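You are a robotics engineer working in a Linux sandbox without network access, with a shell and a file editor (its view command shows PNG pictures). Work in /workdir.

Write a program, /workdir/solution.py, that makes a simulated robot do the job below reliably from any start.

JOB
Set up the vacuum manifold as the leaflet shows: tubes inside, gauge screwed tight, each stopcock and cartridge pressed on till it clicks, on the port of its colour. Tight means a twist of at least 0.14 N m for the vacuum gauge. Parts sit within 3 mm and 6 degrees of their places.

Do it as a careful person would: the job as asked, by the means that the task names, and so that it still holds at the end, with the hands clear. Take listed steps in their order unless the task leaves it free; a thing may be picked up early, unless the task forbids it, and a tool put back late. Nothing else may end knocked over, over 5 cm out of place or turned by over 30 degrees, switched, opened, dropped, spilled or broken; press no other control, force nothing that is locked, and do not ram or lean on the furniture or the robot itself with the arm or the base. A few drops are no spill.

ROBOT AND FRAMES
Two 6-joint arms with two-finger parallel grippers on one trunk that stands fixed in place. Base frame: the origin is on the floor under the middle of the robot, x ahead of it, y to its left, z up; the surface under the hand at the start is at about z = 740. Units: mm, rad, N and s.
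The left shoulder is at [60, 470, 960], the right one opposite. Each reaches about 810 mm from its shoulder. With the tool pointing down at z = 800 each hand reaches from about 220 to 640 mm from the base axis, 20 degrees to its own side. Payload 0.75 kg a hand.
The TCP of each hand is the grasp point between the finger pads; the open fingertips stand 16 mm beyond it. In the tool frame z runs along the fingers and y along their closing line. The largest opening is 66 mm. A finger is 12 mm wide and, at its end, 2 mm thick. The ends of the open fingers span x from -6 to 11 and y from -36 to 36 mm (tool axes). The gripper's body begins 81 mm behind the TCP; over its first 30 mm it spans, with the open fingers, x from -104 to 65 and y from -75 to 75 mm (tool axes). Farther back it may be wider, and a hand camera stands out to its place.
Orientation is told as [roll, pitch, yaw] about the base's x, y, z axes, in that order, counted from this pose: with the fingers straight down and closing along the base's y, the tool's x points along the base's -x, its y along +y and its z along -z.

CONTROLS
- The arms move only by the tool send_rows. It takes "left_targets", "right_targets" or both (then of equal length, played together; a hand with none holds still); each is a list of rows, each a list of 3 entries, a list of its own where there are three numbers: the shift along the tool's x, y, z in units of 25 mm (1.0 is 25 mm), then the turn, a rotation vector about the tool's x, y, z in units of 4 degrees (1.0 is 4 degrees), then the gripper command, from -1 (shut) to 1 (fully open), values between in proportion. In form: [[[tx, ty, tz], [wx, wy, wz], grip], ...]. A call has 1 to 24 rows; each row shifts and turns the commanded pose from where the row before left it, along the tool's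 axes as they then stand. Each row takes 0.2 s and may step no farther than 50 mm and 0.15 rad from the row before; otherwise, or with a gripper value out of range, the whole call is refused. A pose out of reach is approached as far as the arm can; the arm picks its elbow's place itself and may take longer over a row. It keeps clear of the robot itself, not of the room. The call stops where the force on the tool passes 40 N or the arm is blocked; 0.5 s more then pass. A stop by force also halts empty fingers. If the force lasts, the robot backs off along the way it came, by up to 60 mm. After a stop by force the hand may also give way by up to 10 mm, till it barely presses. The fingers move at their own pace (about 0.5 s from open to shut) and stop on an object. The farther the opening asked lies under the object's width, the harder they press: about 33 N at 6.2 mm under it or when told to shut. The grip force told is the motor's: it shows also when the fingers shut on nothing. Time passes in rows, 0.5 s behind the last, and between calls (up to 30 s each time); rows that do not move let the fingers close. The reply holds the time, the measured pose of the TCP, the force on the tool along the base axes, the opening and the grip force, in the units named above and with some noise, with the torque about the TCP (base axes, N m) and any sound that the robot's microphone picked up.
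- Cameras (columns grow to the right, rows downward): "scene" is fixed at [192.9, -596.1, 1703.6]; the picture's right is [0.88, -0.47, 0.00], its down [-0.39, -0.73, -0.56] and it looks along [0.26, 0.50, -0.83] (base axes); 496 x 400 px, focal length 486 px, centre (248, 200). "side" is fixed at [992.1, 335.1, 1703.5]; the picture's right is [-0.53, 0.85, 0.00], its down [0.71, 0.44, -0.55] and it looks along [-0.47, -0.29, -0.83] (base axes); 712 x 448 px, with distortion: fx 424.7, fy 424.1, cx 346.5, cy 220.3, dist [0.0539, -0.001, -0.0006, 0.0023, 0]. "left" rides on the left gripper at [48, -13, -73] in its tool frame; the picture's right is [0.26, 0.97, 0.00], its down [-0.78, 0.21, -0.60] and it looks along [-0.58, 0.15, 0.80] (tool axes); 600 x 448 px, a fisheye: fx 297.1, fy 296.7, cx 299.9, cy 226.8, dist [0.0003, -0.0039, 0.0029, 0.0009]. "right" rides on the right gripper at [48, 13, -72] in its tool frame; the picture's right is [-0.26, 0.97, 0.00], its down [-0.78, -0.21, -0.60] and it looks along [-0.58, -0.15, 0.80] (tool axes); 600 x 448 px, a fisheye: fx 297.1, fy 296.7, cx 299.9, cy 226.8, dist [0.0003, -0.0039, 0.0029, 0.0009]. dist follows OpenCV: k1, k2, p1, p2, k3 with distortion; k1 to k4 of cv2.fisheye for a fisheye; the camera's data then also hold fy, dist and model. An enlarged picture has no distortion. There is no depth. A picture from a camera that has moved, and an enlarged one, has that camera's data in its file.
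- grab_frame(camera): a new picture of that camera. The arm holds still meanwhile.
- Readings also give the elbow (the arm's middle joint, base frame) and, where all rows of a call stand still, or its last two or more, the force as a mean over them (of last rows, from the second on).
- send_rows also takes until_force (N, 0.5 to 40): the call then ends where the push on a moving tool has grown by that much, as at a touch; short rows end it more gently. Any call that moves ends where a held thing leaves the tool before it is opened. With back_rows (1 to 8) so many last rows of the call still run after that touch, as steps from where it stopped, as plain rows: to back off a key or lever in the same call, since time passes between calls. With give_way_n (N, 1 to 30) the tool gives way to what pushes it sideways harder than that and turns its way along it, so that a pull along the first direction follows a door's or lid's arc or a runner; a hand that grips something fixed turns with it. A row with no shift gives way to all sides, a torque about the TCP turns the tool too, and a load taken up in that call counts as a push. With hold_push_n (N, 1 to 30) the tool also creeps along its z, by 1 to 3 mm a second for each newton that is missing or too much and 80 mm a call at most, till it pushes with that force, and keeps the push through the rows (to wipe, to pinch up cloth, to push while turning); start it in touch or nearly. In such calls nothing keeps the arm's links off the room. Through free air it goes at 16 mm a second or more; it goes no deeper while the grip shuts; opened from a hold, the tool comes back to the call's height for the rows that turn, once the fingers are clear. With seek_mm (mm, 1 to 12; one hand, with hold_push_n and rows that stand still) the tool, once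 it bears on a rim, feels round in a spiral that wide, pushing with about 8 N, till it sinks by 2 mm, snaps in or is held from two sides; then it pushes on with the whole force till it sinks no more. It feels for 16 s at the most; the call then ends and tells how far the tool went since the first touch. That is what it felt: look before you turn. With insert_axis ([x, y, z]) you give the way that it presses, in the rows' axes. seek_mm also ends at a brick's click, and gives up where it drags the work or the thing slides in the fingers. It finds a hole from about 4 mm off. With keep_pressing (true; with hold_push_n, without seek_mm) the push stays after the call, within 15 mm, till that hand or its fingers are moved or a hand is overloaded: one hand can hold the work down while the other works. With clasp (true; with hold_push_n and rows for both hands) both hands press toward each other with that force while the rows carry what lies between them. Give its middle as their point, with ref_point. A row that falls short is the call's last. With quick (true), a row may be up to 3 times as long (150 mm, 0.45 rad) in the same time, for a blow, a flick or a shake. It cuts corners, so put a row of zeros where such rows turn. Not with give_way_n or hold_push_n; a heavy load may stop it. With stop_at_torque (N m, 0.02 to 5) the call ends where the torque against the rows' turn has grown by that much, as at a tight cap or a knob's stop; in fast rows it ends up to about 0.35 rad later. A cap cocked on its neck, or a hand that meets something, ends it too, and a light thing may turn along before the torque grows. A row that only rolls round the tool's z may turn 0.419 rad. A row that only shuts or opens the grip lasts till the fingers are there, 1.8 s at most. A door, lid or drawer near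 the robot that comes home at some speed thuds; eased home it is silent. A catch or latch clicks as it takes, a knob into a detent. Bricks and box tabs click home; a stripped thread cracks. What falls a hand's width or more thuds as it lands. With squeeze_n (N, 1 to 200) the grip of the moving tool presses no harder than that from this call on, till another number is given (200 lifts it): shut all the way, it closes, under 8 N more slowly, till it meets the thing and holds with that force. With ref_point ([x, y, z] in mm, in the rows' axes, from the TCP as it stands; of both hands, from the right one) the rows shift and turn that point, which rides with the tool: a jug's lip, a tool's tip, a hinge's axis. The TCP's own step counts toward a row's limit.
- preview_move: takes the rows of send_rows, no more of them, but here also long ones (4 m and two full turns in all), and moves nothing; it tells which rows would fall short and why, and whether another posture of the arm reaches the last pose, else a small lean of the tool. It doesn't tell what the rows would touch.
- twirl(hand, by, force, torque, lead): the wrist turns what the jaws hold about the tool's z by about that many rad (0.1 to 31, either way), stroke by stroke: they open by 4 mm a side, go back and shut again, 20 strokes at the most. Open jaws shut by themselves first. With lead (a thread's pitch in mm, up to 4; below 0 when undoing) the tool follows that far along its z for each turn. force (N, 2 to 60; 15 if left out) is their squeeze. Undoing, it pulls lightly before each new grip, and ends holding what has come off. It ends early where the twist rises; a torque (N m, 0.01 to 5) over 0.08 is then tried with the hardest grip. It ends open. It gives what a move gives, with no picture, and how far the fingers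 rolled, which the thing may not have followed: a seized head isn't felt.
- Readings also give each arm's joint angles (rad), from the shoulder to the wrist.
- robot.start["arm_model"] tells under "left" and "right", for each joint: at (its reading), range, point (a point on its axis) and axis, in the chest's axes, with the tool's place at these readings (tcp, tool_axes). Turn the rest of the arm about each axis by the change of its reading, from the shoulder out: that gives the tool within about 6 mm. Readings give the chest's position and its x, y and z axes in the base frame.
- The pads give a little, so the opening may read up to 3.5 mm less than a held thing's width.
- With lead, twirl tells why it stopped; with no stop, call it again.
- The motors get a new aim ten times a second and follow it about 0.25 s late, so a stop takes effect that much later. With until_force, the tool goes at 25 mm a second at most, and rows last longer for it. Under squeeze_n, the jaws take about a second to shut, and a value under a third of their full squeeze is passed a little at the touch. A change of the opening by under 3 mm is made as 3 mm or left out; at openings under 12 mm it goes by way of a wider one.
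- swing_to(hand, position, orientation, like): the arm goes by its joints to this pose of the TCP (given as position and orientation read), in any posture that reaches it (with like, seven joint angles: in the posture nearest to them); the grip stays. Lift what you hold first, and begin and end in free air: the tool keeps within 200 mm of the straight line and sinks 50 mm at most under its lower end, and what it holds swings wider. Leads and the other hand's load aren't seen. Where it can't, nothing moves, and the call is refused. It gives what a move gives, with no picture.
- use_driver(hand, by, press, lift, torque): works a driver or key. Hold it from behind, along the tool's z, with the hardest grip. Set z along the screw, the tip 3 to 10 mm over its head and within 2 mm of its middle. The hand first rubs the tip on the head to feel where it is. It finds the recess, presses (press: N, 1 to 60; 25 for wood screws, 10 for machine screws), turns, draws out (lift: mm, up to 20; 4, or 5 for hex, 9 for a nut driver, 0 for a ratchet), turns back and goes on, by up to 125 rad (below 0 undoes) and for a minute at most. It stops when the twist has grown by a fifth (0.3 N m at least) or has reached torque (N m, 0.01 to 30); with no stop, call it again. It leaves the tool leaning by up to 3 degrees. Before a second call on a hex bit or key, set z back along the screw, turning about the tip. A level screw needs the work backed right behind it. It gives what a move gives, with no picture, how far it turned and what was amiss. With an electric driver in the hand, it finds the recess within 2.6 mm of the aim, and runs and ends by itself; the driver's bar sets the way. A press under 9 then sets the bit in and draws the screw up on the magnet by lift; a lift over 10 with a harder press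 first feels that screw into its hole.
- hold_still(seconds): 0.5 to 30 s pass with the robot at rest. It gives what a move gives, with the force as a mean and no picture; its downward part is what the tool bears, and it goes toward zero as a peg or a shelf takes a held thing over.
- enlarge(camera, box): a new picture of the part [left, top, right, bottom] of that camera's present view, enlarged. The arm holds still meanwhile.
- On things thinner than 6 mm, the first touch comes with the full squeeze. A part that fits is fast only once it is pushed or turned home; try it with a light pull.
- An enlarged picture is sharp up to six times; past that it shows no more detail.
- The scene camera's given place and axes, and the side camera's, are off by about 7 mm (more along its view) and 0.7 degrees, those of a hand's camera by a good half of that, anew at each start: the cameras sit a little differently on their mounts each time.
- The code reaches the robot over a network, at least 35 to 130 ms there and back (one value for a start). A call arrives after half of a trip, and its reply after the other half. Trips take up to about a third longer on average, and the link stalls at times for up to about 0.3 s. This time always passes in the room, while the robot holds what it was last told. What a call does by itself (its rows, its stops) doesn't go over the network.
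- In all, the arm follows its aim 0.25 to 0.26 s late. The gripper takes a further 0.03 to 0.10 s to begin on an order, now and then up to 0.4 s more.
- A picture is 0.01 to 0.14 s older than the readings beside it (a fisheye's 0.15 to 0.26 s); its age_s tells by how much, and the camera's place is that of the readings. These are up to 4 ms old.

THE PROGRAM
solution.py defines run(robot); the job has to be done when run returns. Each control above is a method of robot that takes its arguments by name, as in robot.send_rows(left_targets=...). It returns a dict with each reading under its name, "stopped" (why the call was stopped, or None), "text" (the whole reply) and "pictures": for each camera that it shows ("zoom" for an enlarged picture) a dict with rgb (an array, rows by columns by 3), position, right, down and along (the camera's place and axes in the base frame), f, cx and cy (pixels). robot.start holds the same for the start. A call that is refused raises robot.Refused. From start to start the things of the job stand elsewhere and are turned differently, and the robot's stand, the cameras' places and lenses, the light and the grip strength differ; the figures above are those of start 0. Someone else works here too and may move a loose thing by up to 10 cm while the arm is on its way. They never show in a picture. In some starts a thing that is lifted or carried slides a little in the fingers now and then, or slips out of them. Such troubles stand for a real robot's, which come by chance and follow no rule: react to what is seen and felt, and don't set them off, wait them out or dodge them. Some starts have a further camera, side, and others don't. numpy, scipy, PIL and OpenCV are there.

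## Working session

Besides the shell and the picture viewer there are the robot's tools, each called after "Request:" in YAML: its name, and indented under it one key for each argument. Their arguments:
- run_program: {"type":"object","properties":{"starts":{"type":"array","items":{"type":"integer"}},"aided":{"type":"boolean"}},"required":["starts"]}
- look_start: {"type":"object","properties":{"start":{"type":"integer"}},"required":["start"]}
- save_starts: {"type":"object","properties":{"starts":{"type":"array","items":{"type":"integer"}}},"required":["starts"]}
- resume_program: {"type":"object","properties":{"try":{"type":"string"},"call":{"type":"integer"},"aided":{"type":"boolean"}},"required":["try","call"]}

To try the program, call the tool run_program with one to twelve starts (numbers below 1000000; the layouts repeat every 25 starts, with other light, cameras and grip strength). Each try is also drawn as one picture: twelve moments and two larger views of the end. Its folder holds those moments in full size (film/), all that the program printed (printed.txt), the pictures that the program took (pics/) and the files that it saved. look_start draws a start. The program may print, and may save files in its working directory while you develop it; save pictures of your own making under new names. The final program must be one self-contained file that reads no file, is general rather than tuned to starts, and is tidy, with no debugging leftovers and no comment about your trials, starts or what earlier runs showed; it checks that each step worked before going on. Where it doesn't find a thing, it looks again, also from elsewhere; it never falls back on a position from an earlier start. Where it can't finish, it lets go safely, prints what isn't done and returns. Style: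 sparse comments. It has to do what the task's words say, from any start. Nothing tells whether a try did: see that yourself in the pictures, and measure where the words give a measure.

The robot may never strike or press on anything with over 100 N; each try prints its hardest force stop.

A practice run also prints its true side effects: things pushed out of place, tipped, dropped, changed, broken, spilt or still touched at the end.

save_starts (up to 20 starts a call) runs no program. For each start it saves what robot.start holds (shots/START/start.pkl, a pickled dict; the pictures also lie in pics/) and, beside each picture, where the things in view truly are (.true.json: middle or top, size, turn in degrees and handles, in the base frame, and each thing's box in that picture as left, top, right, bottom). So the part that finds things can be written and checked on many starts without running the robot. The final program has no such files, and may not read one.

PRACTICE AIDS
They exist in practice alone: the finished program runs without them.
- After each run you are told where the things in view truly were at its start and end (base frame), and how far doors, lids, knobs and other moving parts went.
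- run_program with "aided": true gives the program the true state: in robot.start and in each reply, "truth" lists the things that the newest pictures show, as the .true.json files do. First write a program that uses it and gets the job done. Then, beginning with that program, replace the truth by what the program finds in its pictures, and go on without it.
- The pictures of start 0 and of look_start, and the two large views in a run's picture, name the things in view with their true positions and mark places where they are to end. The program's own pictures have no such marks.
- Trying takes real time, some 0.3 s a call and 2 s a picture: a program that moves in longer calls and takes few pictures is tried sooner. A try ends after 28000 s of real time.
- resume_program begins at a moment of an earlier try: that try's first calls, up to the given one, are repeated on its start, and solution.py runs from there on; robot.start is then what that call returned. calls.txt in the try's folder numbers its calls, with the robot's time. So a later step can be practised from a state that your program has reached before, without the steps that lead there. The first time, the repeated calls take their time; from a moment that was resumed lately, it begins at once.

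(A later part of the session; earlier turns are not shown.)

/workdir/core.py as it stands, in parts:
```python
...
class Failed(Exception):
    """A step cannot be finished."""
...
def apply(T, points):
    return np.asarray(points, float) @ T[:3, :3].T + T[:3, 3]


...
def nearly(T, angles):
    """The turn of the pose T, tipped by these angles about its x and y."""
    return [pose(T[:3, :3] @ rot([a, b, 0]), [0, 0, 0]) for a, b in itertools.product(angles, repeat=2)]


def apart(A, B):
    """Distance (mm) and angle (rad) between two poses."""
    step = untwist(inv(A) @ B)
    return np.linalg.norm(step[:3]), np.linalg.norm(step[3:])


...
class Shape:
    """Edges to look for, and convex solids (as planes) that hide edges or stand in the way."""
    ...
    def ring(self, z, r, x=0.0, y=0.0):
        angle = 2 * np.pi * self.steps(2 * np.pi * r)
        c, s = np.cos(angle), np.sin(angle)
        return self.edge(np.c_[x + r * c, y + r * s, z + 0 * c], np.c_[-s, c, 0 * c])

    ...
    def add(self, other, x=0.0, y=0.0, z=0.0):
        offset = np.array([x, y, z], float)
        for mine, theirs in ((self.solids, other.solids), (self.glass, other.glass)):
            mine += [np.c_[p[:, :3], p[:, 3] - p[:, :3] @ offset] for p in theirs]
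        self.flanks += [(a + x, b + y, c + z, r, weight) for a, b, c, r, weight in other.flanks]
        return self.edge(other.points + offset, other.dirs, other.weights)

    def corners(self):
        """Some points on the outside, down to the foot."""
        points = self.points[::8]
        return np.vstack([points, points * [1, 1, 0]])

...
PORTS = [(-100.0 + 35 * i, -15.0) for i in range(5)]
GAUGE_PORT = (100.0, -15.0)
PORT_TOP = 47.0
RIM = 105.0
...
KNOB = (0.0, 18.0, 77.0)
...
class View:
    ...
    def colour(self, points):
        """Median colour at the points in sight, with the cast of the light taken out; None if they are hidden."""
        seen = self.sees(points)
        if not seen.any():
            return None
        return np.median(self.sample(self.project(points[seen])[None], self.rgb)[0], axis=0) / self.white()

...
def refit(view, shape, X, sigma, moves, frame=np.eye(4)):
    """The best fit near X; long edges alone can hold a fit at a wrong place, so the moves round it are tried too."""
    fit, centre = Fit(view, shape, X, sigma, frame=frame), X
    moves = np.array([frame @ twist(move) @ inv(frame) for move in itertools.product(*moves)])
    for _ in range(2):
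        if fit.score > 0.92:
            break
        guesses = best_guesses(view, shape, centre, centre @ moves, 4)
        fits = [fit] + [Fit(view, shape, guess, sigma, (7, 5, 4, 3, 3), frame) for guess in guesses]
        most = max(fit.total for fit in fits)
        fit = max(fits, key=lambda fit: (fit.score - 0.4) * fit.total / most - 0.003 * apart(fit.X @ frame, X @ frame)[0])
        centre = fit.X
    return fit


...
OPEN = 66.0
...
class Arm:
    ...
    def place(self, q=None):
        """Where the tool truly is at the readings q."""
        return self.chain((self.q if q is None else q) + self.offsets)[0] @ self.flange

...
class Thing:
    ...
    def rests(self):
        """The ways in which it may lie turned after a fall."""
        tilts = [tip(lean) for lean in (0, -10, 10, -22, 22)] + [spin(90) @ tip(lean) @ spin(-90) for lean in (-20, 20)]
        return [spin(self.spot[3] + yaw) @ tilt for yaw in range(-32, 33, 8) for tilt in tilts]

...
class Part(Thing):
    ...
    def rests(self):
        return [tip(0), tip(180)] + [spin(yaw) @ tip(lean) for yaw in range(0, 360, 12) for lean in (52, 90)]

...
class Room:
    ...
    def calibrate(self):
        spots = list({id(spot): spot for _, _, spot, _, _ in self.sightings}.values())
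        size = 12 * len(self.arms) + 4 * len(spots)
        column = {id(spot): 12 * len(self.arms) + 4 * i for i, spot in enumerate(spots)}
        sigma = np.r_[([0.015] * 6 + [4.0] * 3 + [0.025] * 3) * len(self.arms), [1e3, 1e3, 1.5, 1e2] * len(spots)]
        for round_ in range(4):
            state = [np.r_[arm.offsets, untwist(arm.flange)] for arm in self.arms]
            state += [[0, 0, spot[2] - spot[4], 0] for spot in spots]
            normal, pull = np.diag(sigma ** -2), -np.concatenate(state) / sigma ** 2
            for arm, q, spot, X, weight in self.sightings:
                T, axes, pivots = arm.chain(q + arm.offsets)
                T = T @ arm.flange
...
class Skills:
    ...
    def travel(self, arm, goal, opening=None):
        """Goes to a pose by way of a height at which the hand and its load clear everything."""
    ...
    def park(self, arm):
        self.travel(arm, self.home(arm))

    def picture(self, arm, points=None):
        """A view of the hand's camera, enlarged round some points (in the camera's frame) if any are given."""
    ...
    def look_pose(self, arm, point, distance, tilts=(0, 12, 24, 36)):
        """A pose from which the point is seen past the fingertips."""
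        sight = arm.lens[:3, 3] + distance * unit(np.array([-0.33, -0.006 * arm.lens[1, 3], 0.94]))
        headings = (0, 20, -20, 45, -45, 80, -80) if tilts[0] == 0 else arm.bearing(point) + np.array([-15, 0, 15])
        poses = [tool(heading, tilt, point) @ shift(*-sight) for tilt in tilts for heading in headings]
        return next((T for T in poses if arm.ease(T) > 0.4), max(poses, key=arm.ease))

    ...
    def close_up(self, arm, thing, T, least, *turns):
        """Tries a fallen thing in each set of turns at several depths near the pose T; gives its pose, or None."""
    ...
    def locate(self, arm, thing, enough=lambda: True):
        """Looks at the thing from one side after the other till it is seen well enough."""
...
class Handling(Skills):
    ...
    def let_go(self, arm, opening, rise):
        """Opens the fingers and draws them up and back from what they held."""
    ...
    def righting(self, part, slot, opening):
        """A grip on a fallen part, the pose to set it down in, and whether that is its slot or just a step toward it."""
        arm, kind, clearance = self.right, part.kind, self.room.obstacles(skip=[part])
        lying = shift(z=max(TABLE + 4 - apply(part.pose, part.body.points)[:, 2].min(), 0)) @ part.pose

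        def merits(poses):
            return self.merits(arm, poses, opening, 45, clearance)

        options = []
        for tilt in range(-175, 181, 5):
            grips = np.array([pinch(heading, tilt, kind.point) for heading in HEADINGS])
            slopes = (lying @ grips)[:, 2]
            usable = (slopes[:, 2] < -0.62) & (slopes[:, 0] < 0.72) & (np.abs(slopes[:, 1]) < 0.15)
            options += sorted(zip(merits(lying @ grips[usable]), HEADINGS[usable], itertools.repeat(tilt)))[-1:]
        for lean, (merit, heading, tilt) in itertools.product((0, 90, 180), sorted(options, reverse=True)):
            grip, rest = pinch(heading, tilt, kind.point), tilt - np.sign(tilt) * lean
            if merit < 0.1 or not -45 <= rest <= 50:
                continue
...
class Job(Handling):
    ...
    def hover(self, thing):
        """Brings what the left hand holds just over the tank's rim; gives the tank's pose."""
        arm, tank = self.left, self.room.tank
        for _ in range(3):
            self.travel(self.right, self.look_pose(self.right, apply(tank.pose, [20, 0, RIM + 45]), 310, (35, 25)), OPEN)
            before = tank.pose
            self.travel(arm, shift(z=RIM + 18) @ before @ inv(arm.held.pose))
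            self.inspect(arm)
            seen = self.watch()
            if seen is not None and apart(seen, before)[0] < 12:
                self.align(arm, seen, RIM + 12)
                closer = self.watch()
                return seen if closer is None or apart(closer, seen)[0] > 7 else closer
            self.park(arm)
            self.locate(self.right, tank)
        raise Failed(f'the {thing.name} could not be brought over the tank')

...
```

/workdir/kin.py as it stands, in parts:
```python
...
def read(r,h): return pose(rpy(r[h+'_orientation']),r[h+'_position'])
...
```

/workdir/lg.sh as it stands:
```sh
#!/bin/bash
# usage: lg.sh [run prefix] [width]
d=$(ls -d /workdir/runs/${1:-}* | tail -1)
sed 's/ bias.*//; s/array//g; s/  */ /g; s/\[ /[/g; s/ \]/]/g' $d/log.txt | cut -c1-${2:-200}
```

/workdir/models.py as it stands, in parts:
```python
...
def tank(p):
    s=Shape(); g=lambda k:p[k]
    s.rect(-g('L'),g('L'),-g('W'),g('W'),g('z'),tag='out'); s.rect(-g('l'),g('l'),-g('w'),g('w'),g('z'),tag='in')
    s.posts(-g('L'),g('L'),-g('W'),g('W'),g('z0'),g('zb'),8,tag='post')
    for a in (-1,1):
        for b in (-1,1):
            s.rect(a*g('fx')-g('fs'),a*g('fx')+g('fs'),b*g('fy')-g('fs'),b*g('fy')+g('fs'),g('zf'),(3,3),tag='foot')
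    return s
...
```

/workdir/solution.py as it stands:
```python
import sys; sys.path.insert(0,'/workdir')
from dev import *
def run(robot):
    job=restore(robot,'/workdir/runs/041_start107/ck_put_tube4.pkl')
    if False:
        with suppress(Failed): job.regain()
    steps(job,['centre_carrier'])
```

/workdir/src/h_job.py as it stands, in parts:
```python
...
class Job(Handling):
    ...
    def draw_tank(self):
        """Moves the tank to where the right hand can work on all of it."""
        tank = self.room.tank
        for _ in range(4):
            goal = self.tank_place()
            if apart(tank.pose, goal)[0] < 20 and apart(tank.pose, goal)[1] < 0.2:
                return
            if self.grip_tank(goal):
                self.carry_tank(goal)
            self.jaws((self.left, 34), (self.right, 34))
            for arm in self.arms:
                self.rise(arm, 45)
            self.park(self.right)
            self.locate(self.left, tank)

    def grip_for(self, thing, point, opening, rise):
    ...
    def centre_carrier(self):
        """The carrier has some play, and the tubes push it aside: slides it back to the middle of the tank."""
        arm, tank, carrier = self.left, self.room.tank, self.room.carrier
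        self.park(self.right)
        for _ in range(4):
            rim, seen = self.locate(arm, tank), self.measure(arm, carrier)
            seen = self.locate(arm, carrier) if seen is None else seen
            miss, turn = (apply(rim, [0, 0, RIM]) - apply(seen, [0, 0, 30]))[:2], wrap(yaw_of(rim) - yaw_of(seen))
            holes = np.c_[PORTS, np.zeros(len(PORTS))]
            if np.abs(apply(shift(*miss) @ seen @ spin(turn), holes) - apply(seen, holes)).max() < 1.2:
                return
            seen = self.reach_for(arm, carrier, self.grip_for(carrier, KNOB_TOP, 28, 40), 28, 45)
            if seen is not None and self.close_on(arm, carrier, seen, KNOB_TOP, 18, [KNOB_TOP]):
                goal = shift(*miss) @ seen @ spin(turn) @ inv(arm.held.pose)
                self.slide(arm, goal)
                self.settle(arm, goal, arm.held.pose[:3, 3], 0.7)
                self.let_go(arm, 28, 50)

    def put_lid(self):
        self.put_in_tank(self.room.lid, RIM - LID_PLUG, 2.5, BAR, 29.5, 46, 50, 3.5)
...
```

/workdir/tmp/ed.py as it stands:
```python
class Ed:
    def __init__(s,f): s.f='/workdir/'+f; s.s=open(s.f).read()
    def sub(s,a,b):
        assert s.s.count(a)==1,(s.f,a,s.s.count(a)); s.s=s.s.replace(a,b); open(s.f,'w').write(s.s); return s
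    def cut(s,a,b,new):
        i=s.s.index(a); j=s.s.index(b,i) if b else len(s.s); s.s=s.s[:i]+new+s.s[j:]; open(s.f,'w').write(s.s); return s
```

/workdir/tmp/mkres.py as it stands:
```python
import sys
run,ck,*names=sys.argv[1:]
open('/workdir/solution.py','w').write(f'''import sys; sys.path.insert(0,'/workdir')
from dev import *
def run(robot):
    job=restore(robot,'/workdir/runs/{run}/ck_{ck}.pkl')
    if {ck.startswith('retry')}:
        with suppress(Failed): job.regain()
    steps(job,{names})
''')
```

Request:
resume_program:
  try: "041_start107"
  call: 206
  aided: true

```text
start 107: the program ran to its end; ended at 566 s after 72 calls; force stops 0; side effects: none; picture: runs/042_start107/film.png
truly, at the start (base frame, mm): manifold tank middle [456.0, 4.0, 793.0], turned -95.0 degrees; tube carrier middle [379.0, 297.0, 786.0], turned -68.0 degrees; manifold lid middle [635.0, 360.0, 763.0], turned -90.0 degrees; collection tube middle [650.0, -185.0, 787.0], turned -88.0 degrees; collection tube middle [651.0, -225.0, 787.0], turned -88.0 degrees; collection tube middle [653.0, -265.0, 787.0], turned -88.0 degrees; collection tube middle [654.0, -305.0, 787.0], turned -88.0 degrees; collection tube middle [655.0, -345.0, 787.0], turned -88.0 degrees; red stopcock middle [374.0, -249.0, 764.0], turned -64.0 degrees; red cartridge middle [562.0, -377.0, 782.0], turned -95.0 degrees; yellow stopcock middle [409.0, -321.0, 764.0], turned -64.0 degrees; yellow cartridge middle [574.0, -258.0, 782.0], turned -95.0 degrees; green stopcock middle [338.0, -178.0, 764.0], turned -64.0 degrees; green cartridge middle [559.0, -417.0, 782.0], turned -95.0 degrees; blue stopcock middle [356.0, -213.0, 764.0], turned -64.0 degrees; blue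 cartridge middle [566.0, -337.0, 782.0], turned -95.0 degrees
truly, at the end (base frame, mm): manifold tank middle [286.0, 10.0, 793.0], turned -90.0 degrees; tube carrier middle [287.0, 9.0, 794.0], turned -90.0 degrees; manifold lid middle [635.0, 360.0, 763.0], turned -90.0 degrees; collection tube middle [272.0, -31.0, 794.0], turned -10.0 degrees; collection tube middle [273.0, 5.0, 794.0], turned -109.0 degrees; collection tube middle [272.0, 39.0, 794.0], turned -18.0 degrees; collection tube middle [272.0, 75.0, 794.0], turned -19.0 degrees; collection tube middle [272.0, 110.0, 794.0], turned 18.0 degrees; red stopcock middle [374.0, -249.0, 764.0], turned -64.0 degrees; red cartridge middle [562.0, -377.0, 782.0], turned -95.0 degrees; yellow stopcock middle [409.0, -321.0, 764.0], turned -64.0 degrees; yellow cartridge middle [574.0, -258.0, 782.0], turned -95.0 degrees; green stopcock middle [338.0, -178.0, 764.0], turned -64.0 degrees; green cartridge middle [559.0, -417.0, 782.0], turned -95.0 degrees; blue stopcock middle [356.0, -213.0, 764.0], turned -64.0 degrees; blue cartridge middle [566.0, -337.0, 782.0], turned -95.0 degrees
JUDGE ('BAD', 12, ['manifold lid', 'vacuum gauge unseen', 'red stopcock', 'red cartridge', 'yellow stopcock']) worst 587.2 mm 26 deg yaws [26.0, 26.0, 26.0, 26.0] calls 278
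```

```bash
cd /workdir && ./lg.sh 042 140 | grep "measure\|jaws\|judge tube\|judge coll\|slide" | cut -c1-140; python3 tmp/mkres.py 041_start105 put_tube4 centre_carrier
```

```text
[209] measure left tank (([296.5, 9.7, 741.6]), -90.0, 'lean 0.2') sc 0.94 sh 0.64 n 371 d [-1.4 1.6 1.3] [0.3 -0.1 -0.] 0.4s
[210] measure left tube carrier (([297.7, 11.9, 747.8]), -90.7, 'lean 0.1') sc 0.75 sh 0.85 n 529 d [-1.6 1.8 1.2] [-0.1 -0. 0.2] 1.4s
[213] measure left tube carrier (([296.5, 10.7, 747.3]), -90.9, 'lean 0.4') sc 0.75 sh 0.74 n 478 d [0.5 -0.2 0.4] [0. -0.5 -0.1] 1.2s
[214] slide left [314.5 11. 883.3] miss [-0.1 1. -2.2] 0.4 deg gap 27.9 str 539 q5 1.34
[215] slide left [314.5 11. 842.3] miss [-1. -0.2 -1.] 0.4 deg gap 27.9 str 531 q5 1.25
[216] measure left tube carrier (([296.3, 11. , 747.6]), -90.8, 'lean 0.2') sc 0.69 sh 0.42 n 292 d [-0.2 -0.5 0.8] [-0.1 -0.2 0.] 1.0s
[217] jaws [('left', 0.0, 17.1, 33.2, ([313.5, 10.7, 840.5]))]
[218] slide left [312.7 8.8 840.5] miss [-0.2 0.3 -0.2] 0.4 deg gap 17.1 str 533 q5 1.26
[219] slide left [312.7 8.8 840.5] miss [-0.3 0.5 -0.4] 0.2 deg gap 17.1 str 533 q5 1.25
[220] jaws [('left', 0.0, 17.1, 33.1, ([312.4, 9.5, 840.4]))]
[221] jaws [('left', 28, 27.9, 0.1, ([312.5, 9.7, 840.5]))]
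[225] measure left tank (([296.5, 8.6, 741.1]), -90.1, 'lean 0.2') sc 0.95 sh 0.65 n 387 d [-0.3 0.8 0.5] [0. -0.2 0.] 0.2s
[226] measure left tube carrier (([295.4, 10.4, 748.2]), -90.3, 'lean 0.2') sc 0.79 sh 0.97 n 663 d [0.7 -1.3 1.3] [-0.3 0. 0.6] 1.7s
[229] measure left tube carrier (([294.7, 10.2, 747.1]), -90.3, 'lean 0.3') sc 0.73 sh 0.74 n 468 d [1. -1.8 -0.1] [0.1 -0.3 0.5] 1.3s
[230] slide left [312.6 10.6 883.1] miss [0.3 0.2 -1.2] 0.4 deg gap 27.9 str 538 q5 1.34
[231] slide left [312.6 10.6 842.1] miss [-0.2 -0. -0.8] 0.1 deg gap 27.9 str 530 q5 1.24
[232] measure left tube carrier (([295.1, 10. , 748.]), -90.3, 'lean 0.3') sc 0.70 sh 0.41 n 291 d [1.2 -1.1 0.9] [-0.1 -0.3 0.4] 1.0s
[233] jaws [('left', 0.0, 17.1, 33.0, ([312.6, 11.3, 840.5]))]
[234] slide left [314.2 9.9 840.5] miss [-1.2 0.9 0.1] 0.3 deg gap 17.1 str 532 q5 1.25
[235] slide left [314.2 9.9 840.5] miss [1. 0.2 1.1] 0.3 deg gap 17.1 str 532 q5 1.25
[236] slide left [314.2 9.9 840.5] miss [0.6 -0. 1.2] 0.3 deg gap 17.1 str 532 q5 1.25
[237] slide left [314.2 9.9 840.5] miss [0.5 -0. 1.1] 0.3 deg gap 17.1 str 532 q5 1.25
[238] slide left [314.2 9.9 840.5] miss [0.5 0.1 1.2] 0.3 deg gap 17.1 str 532 q5 1.25
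[239] slide left [314.2 9.9 840.5] miss [0.2 0.3 0.9] 0.3 deg gap 17.1 str 532 q5 1.25
[240] slide left [314.2 9.9 840.5] miss [0.3 0.3 0.] 0.1 deg gap 17.1 str 532 q5 1.24
[241] jaws [('left', 0.0, 17.1, 32.9, ([314.4, 10.2, 840.5]))]
[242] jaws [('left', 28, 27.9, 0.0, ([313.8, 11. , 839.1]))]
[246] measure left tank (([296.3, 9.1, 741.3]), -90.3, 'lean 0.3') sc 0.92 sh 0.66 n 372 d [-0.4 0.8 0.6] [0.2 -0.3 -0.2] 0.7s
[247] measure left tube carrier (([297.3, 10.1, 747.3]), -90.2, 'lean 0.1') sc 0.79 sh 0.86 n 574 d [1.1 1.5 0.1] [-0.1 -0.1 0.5] 1.5s
[250] measure left tube carrier (([296.3, 9.3, 746.9]), -90.5, 'lean 0.4') sc 0.77 sh 0.76 n 534 d [2. 0.3 -0.3] [-0.3 -0.4 0.2] 1.4s
[251] slide left [314.8 9.7 882.8] miss [-0.8 -0.7 1.] 0.3 deg gap 27.9 str 540 q5 1.35
[252] slide left [314.8 9.7 841.8] miss [-0.8 0.2 -0.1] 0.2 deg gap 27.9 str 533 q5 1.24
[253] measure left tube carrier (([296. , 9.6, 747.6]), -90.3, 'lean 0.2') sc 0.69 sh 0.41 n 280 d [1.4 0. 0.4] [-0.1 -0.2 0.3] 1.0s
[254] jaws [('left', 0.0, 17.1, 32.5, ([313.5, 10.2, 842.2]))]
[255] slide left [312.9 9.7 842.2] miss [-0.1 -0.1 0.1] 0.1 deg gap 17.1 str 532 q5 1.24
[256] jaws [('left', 0.0, 17.1, 33.6, ([312.2, 10.2, 842.6]))]
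[257] jaws [('left', 28, 27.9, 0.3, ([312. , 10.7, 843.1]))]
[261] measure left tank (([296., 9., 741.]), -90.2, 'lean 0.1') sc 0.96 sh 0.65 n 387 d [-0.2 0.6 0.2] [0. -0.1 -0.1] 0.2s
[262] measure left tube carrier (([294.7, 10.4, 748.1]), -90.4, 'lean 0.3') sc 0.79 sh 0.99 n 668 d [0.6 -1.3 1.] [-0.3 0. 0.2] 1.6s
[265] measure left tube carrier (([294.7, 10.4, 747.1]), -90.4, 'lean 0.3') sc 0.74 sh 0.75 n 485 d [0.6 -1.1 -0.1] [0.1 -0.3 0.2] 1.4s
[266] slide left [312.5 10.7 883.2] miss [0.3 0.5 -0.6] 0.5 deg gap 27.9 str 538 q5 1.35
[267] slide left [312.5 10.7 842.2] miss [-0.2 0. -0.7] 0.2 deg gap 27.9 str 530 q5 1.24
[268] measure left tube carrier (([294.5, 10.5, 747.5]), -90.4, 'lean 0.1') sc 0.67 sh 0.41 n 281 d [0.5 -1.3 0.3] [0. -0.1 0.2] 1.1s
[269] jaws [('left', 0.0, 17.1, 32.7, ([312.5, 11.3, 841.2]))]
[270] slide left [313.6 10.3 841.2] miss [-1.1 1. -0.2] 0.2 deg gap 17.1 str 532 q5 1.25
[271] slide left [313.6 10.3 841.2] miss [-0.6 -0.1 -0.1] 0.1 deg gap 17.1 str 532 q5 1.24
[272] jaws [('left', 0.0, 17.1, 33.0, ([314. , 9.5, 841.]))]
[273] jaws [('left', 28, 27.9, 0.1, ([313.9, 9.1, 841.1]))]
[278] judge tube carrier [1. 1. 0.] 0
[278] judge collection tube[272.0, 110.0, 794.0] [0. 1. -0.5] 0
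[278] judge collection tube[272.0, 75.0, 794.0] [0. 1. -0.5] 0
[278] judge collection tube[272.0, 39.0, 794.0] [1. 1. -0.5] 0
[278] judge collection tube[273.0, 5.0, 794.0] [-0. 2. -0.5] 0
[278] judge collection tube[272.0, -31.0, 794.0] [1. 1. -0.5] 0
```

```bash
cd /workdir && PYTHONPATH=tmp python3 - <<'EOF'
from ed import Ed
e=Ed('src/h_job.py')
e.sub('''        self.park(self.right)
        for _ in range(4):
            rim, seen''','''        holes = np.c_[PORTS, np.zeros(len(PORTS))]
        self.park(self.right)
        for leeway in (1.3, 1.6, 2.0, 2.4, 2.8):
            rim, seen''')
e.sub('''            holes = np.c_[PORTS, np.zeros(len(PORTS))]
            if np.abs''','''            if np.abs''')
e.sub(".max() < 1.2:",".max() < leeway:")
e.sub('''                self.let_go(arm, 28, 50)
''','''                self.let_go(arm, 28, 50)
        raise Failed('the tube carrier cannot be centred')
''')
EOF
./build.sh; cp -r src tmp/src_v7; ./lg.sh 041_start108 170 | sed -n '/===== draw_tank/,/===== put_carrier/p' | grep -v "slide" | cut -c1-170
```

```text
[36] ===== draw_tank
[36] tank_place [320. 30. 740.] -85.0 1.2s
[37] travel left [448.4 173. 880.5] miss [-1.5 -0.4 -1.5] 0.3 deg gap 65.9 str 478 q5 1.08
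[38] measure left tank (([513.5, 66.2, 737.3]), -61.5, 'lean 1.0') sc 0.89 sh 0.44 n 208 d [-0.3 3. -2.8] [0.9 -0.8 -0.1] 0.5s
[41] measure left tank (([511.2, 66.3, 739.3]), -61.3, 'lean 0.3') sc 0.94 sh 0.36 n 189 d [-1.3 -0. -0.3] [-0.2 -0.3 0.1] 0.1s
[46] travel right [564.8 -48.5 878.] miss [-1. 0.3 -2.1] 0.4 deg gap 65.9 str 535 q5 0.53
[47] measure right tank (([511.8, 64.8, 740.7]), -61.5, 'lean 0.4') sc 0.98 sh 0.43 n 235 d [0.8 4. 2.4] [0.7 0.3 -0.6] 0.3s
[50] measure right tank (([510.6, 63.5, 740.3]), -61.6, 'lean 0.2') sc 0.93 sh 0.36 n 166 d [0.8 -0.9 0.6] [0.1 -0.3 -0.2] 0.3s
[51] jaws [('left', 0.0, 8.0, 27.1, ([444.9, 173.6, 838.9])), ('right', 0.0, 8.0, 26.8, ([563.5, -49.5, 838.1]))]
[52] >> send_rows stopped in row 7 (right hand): the force on the tool passed its limit at 40 N (the readings are from after the stop); the commanded pose is now the meas
[53] >> send_rows stopped in row 7 (right hand): the force on the tool passed its limit at 40 N (the readings are from after the stop); the commanded pose is now the meas
[54] >> send_rows stopped in row 7 (right hand): the force on the tool passed its limit at 40 N (the readings are from after the stop); the commanded pose is now the meas
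[57] jaws [('left', 34, 33.8, 0.0, ([308. , 155. , 839.5])), ('right', 34, 33.8, 0.1, ([327.9, -95.7, 836.8]))]
[61] travel right [329.8 -423. 990.] miss [3.6 -1.1 1.3] 1.0 deg gap 33.8 str 356 q5 1.28
[62] travel left [282.7 25.2 979.5] miss [-2.1 -0.1 -6.2] 1.0 deg gap 65.9 str 544 q5 1.52
[63] measure left tank (([322.7, 29.9, 741.4]), -85.0, 'lean 0.1') sc 0.99 sh 0.80 n 475 d [-0.9 -1.2 1.7] [-0.1 -0.1 0.] 0.1s
[63] tank_place [320. 10. 740.] -85.0 1.1s
[64] travel left [311.8 155.1 881.9] miss [1.6 0.4 -2.8] 0.9 deg gap 65.9 str 421 q5 1.07
[65] measure left tank (([323.3, 30.3, 740.1]), -85.2, 'lean 0.5') sc 0.79 sh 0.52 n 261 d [-0.3 0.6 -1.] [0.5 -0.2 -0.2] 0.6s
[68] measure left tank (([323., 30., 738.]), -84.7, 'lean 0.8') sc 0.92 sh 0.39 n 214 d [0.2 0.2 -2.8] [0.3 -0.8 0.3] 0.5s
[71] travel right [333.8 -95. 881.3] miss [0.4 -0.7 -1.7] 0.3 deg gap 65.9 str 476 q5 1.12
[72] measure right tank (([323.3, 30.4, 738.7]), -84.8, 'lean 0.3') sc 0.94 sh 0.50 n 265 d [-1. 3. -2.2] [0.4 0. 0.1] 0.4s
[75] measure right tank (([322.5, 29.7, 736.7]), -85.2, 'lean 0.6') sc 0.93 sh 0.42 n 231 d [-0.1 0.9 -3.4] [0.3 0.6 -0.2] 0.1s
[79] jaws [('left', 0.0, 8.0, 27.0, ([308.1, 155.1, 837.5])), ('right', 0.0, 8.0, 27.2, ([331.4, -95.7, 836.1]))]
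[81] jaws [('left', 34, 33.8, 0.1, ([306.1, 138.3, 838.3])), ('right', 34, 33.8, 0.1, ([328.7, -114. , 836.3]))]
[84] travel right [329.8 -423. 990.] miss [1.1 0.9 1.2] 0.3 deg gap 33.8 str 358 q5 1.30
[85] travel left [277.2 7.3 979.5] miss [0. 1. 0.7] 0.3 deg gap 65.9 str 555 q5 1.57
[86] measure left tank (([317.5, 11.8, 740.9]), -85.0, 'lean 0.2') sc 1.00 sh 0.82 n 491 d [-0.8 -1.3 1.] [-0.2 0.1 0.] 0.1s
[86] tank_place [310. 10. 740.] -85.0 1.1s
[86] checkpoint draw_tank
[86] ===== put_carrier
```

```bash
cd /workdir && PYTHONPATH=tmp python3 - <<'EOF'
from ed import Ed
e=Ed('src/h_job.py')
e.sub('''            self.park(self.right)
            self.locate(self.left, tank)
''','''            self.park(self.right)
            self.locate(self.left, tank)
        raise Failed('the tank cannot be drawn near')
''')
EOF
./build.sh; awk 'length>120 {print FILENAME":"FNR": "$0}' src/*.py; python3 - <<'EOF'
import ast,re,collections
s=open('/workdir/core.py').read(); t=ast.parse(s)
names=[n.name for n in ast.walk(t) if isinstance(n,(ast.FunctionDef,ast.ClassDef))]+[x.id for n in t.body if isinstance(n,ast.Assign) for x in n.targets if isinstance(x,ast.Name)]
attrs={n.attr for n in ast.walk(t) if isinstance(n,ast.Attribute) and isinstance(n.ctx,ast.Store)}
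loads={n.attr for n in ast.walk(t) if isinstance(n,ast.Attribute) and isinstance(n.ctx,ast.Load)}
print('unused',[n for n in names if len(re.findall(r'\b'+n+r'\b',s))<2],'attrs',attrs-loads)
for f in ast.walk(t):
    if isinstance(f,ast.FunctionDef):
        st={n.id for n in ast.walk(f) if isinstance(n,ast.Name) and isinstance(n.ctx,ast.Store)}|{a.arg for a in f.args.args}
        ld={n.id for n in ast.walk(f) if isinstance(n,ast.Name) and isinstance(n.ctx,ast.Load)}
        u=st-ld-{'_','self'}
        if u: print(f.name,u)
EOF
```

```text
src/c_vision.py:188:         fit = max(fits, key=lambda fit: (fit.score - 0.4) * fit.total / most - 0.003 * apart(fit.X @ frame, X @ frame)[0])
src/e_room.py:120:         """Whether a fallen thing can lie at T: over the table, and not in line with a like part that is in its place."""
src/f_skills.py:180:             colours = {i: view.colour(apply(X, Shape().ring(PORT_TOP, 6.5, x, y).points)) for i, (x, y) in enumerate(PORTS)}
src/f_skills.py:283:                     if self.close_up(arm, thing, T, 0.6, thing.rests(), nearly(T, np.linspace(-0.3, 0.3, 5))) is not None:
src/g_handling.py:117:         """Leads the held part into a hole of this depth; gives the seat's pose and how far over it the part has stopped."""
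src/g_handling.py:152:         """A grip on a fallen part, the pose to set it down in, and whether that is its slot or just a step toward it."""
src/g_handling.py:175:             later = np.array([pinch(heading + yaw, way * (lean - 45), kind.point) for yaw in (0, 180) for way in (1, -1)])
src/g_handling.py:193:         """Finds a part that has fallen and stands it in its rack again, by way of the table if it must be turned over."""
src/h_job.py:48:             gauge, port, knob = apply(T, [(*GAUGE_PORT, lid + 45), (*PORTS[0], lid + 95), np.add(KNOB, [0, 0, RIM + 15])])
src/h_job.py:77:                       - max(arm.stretch(tank.pose @ grip) - 470, 0) / 200 - lean / 400 for lean, grip in zip(tilts, grips)]
src/h_job.py:142:         view = self.picture(self.right, apply(X, np.vstack([apply(here, arm.held.corners), apply(tank.pose, tank.body.corners())])))
src/h_job.py:156:             self.travel(self.right, self.look_pose(self.right, apply(tank.pose, [20, 0, RIM + 45]), 310, (35, 25)), OPEN)
unused ['run'] attrs set()
add {'mine'}
credit {'view', 'X'}
calibrate {'size'}
```

```bash
cd /workdir && PYTHONPATH=tmp python3 - <<'EOF'
from ed import Ed
e=Ed('src/c_vision.py')
e.sub('''        most = max(fit.total for fit in fits)
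        fit = max(fits, key=lambda fit: (fit.score - 0.4) * fit.total / most - 0.003 * apart(fit.X @ frame, X @ frame)[0])
''','''        most = max(fit.total for fit in fits)
        merits = [(fit.score - 0.4) * fit.total / most - 0.003 * apart(fit.X @ frame, X @ frame)[0] for fit in fits]
        fit = fits[np.argmax(merits)]
''')
e=Ed('src/e_room.py')
e.sub("over the table, and not in line with a like part that is in its place.","over the table, and not in line with a like part in its place.")
e.sub("        size = 12 * len(self.arms) + 4 * len(spots)\n","")
e=Ed('src/f_skills.py')
e.sub('''            colours = {i: view.colour(apply(X, Shape().ring(PORT_TOP, 6.5, x, y).points)) for i, (x, y) in enumerate(PORTS)}
''','''            rings = [Shape().ring(PORT_TOP, 6.5, x, y).points for x, y in PORTS]
            colours = {i: view.colour(apply(X, ring)) for i, ring in enumerate(rings)}
''')
e.sub('''                    if self.close_up(arm, thing, T, 0.6, thing.rests(), nearly(T, np.linspace(-0.3, 0.3, 5))) is not None:
''','''                    turns = thing.rests(), nearly(T, np.linspace(-0.3, 0.3, 5))
                    if self.close_up(arm, thing, T, 0.6, *turns) is not None:
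''')
e=Ed('src/g_handling.py')
e.sub("gives the seat's pose and how far over it the part has stopped.","gives the seat's pose and the part's height over it.")
e.sub("and whether that is its slot or just a step toward it.","and whether that is its slot or a step toward it.")
e.sub("for yaw in (0, 180) for way in (1, -1)])","\n                              for yaw in (0, 180) for way in (1, -1)])")
e.sub("kind.point) \n","kind.point)\n")
e.sub("Finds a part that has fallen and stands it in its rack again, by way of the table if it must be turned over.","Finds a fallen part and stands it in its rack again, by way of the table if it must be turned over.")
e=Ed('src/h_job.py')
e.sub('''        options = []
        for x, y, yaw in itertools.product(range(300, 500, 10)''','''        grips, options = [(*GAUGE_PORT, lid + 45), (*PORTS[0], lid + 95), np.add(KNOB, [0, 0, RIM + 15])], []
        for x, y, yaw in itertools.product(range(300, 500, 10)''')
e.sub("apply(T, [(*GAUGE_PORT, lid + 45), (*PORTS[0], lid + 95), np.add(KNOB, [0, 0, RIM + 15])])","apply(T, grips)")
e.sub(" / 200 - lean / 400 for lean, grip in zip(tilts, grips)]"," / 200 - lean / 400\n                      for lean, grip in zip(tilts, grips)]")
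e.sub('''        view = self.picture(self.right, apply(X, np.vstack([apply(here, arm.held.corners), apply(tank.pose, tank.body.corners())])))
''','''        corners = np.vstack([apply(here, arm.held.corners), apply(tank.pose, tank.body.corners())])
        view = self.picture(self.right, apply(X, corners))
''')
e.sub('''            self.travel(self.right, self.look_pose(self.right, apply(tank.pose, [20, 0, RIM + 45]), 310, (35, 25)), OPEN)
            before = tank.pose
''','''            before = tank.pose
            self.travel(self.right, self.look_pose(self.right, apply(before, [20, 0, RIM + 45]), 310, (35, 25)), OPEN)
''')
EOF
./build.sh; awk 'length>120 {print FILENAME":"FNR": "$0}' src/*.py; grep -n "#" core.py | grep -v "\-\-\-\-\-" ; cp core.py solution.py; cp -r src tmp/src_v8; rm -rf runs/04[12]*/pics
```

```text
233:# Cuts through a finger: z, least and greatest x, inner and outer y beyond half the opening.
558:AXES = np.eye(3)[[2, 1, 1, 0, 1, 0]]  # with the arm stretched out along x
559:STIFFNESS = np.array([90, 122, 230, 43, 80, 20.0])  # N m / rad
560:FRICTION = np.array([3.2, 1.1, 6.2, 2.3, 4.2, 2.6]) / 1000  # rad
561:SHOULDER_FRICTION = 39.5e-6  # rad more for each mm of reach
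562:SAG = 6.0  # N at the wrist that the motors leave to the joints' springs
564:PINCH = 12.0  # the fingers bear on a thing this far beyond the TCP
802:        self.part = None  # the part that is out of its rack and not yet in its place
1210:ASIDE = [(0, 0), (0, 0), (0, 1), (0, -1), (1, 0), (-1, 0)]  # offsets of the aim from try to try
1436:THREAD_TOP = -4.6  # the gauge's foot under the port's top as the thread begins
1438:SOCKET = 9.0  # how deep a stopcock or a cartridge sits
1440:TIGHT = 0.27  # N m as read, of which up to 0.1 is the wrist's friction
1508:            # Near full stretch the joints' friction reads as a large force.
1810:            # A stopcock cannot be turned once it has clicked.
grep: warning: stray \ before -
grep: warning: stray \ before -
grep: warning: stray \ before -
grep: warning: stray \ before -
```

```bash
cd /workdir && ls && cmp core.py solution.py && wc -l solution.py && ls runs | tail -15 && df -h . | tail -1
```

```text
__pycache__
ba.py
build.sh
core.py
dev.py
kin.py
lg.sh
models.py
mont.py
pics
plot.py
runs
shots
solution.py
src
start0
t.py
t2.py
tmp
vis.py
1926 solution.py
040_start102
040_start84
040_start86
040_start87
041_start103
041_start104
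041_start105
041_start106
041_start107
041_start108
041_start109
041_start110
041_start111
041_start112
042_start107
/dev/vda        252G   43G   39G  53% /
```

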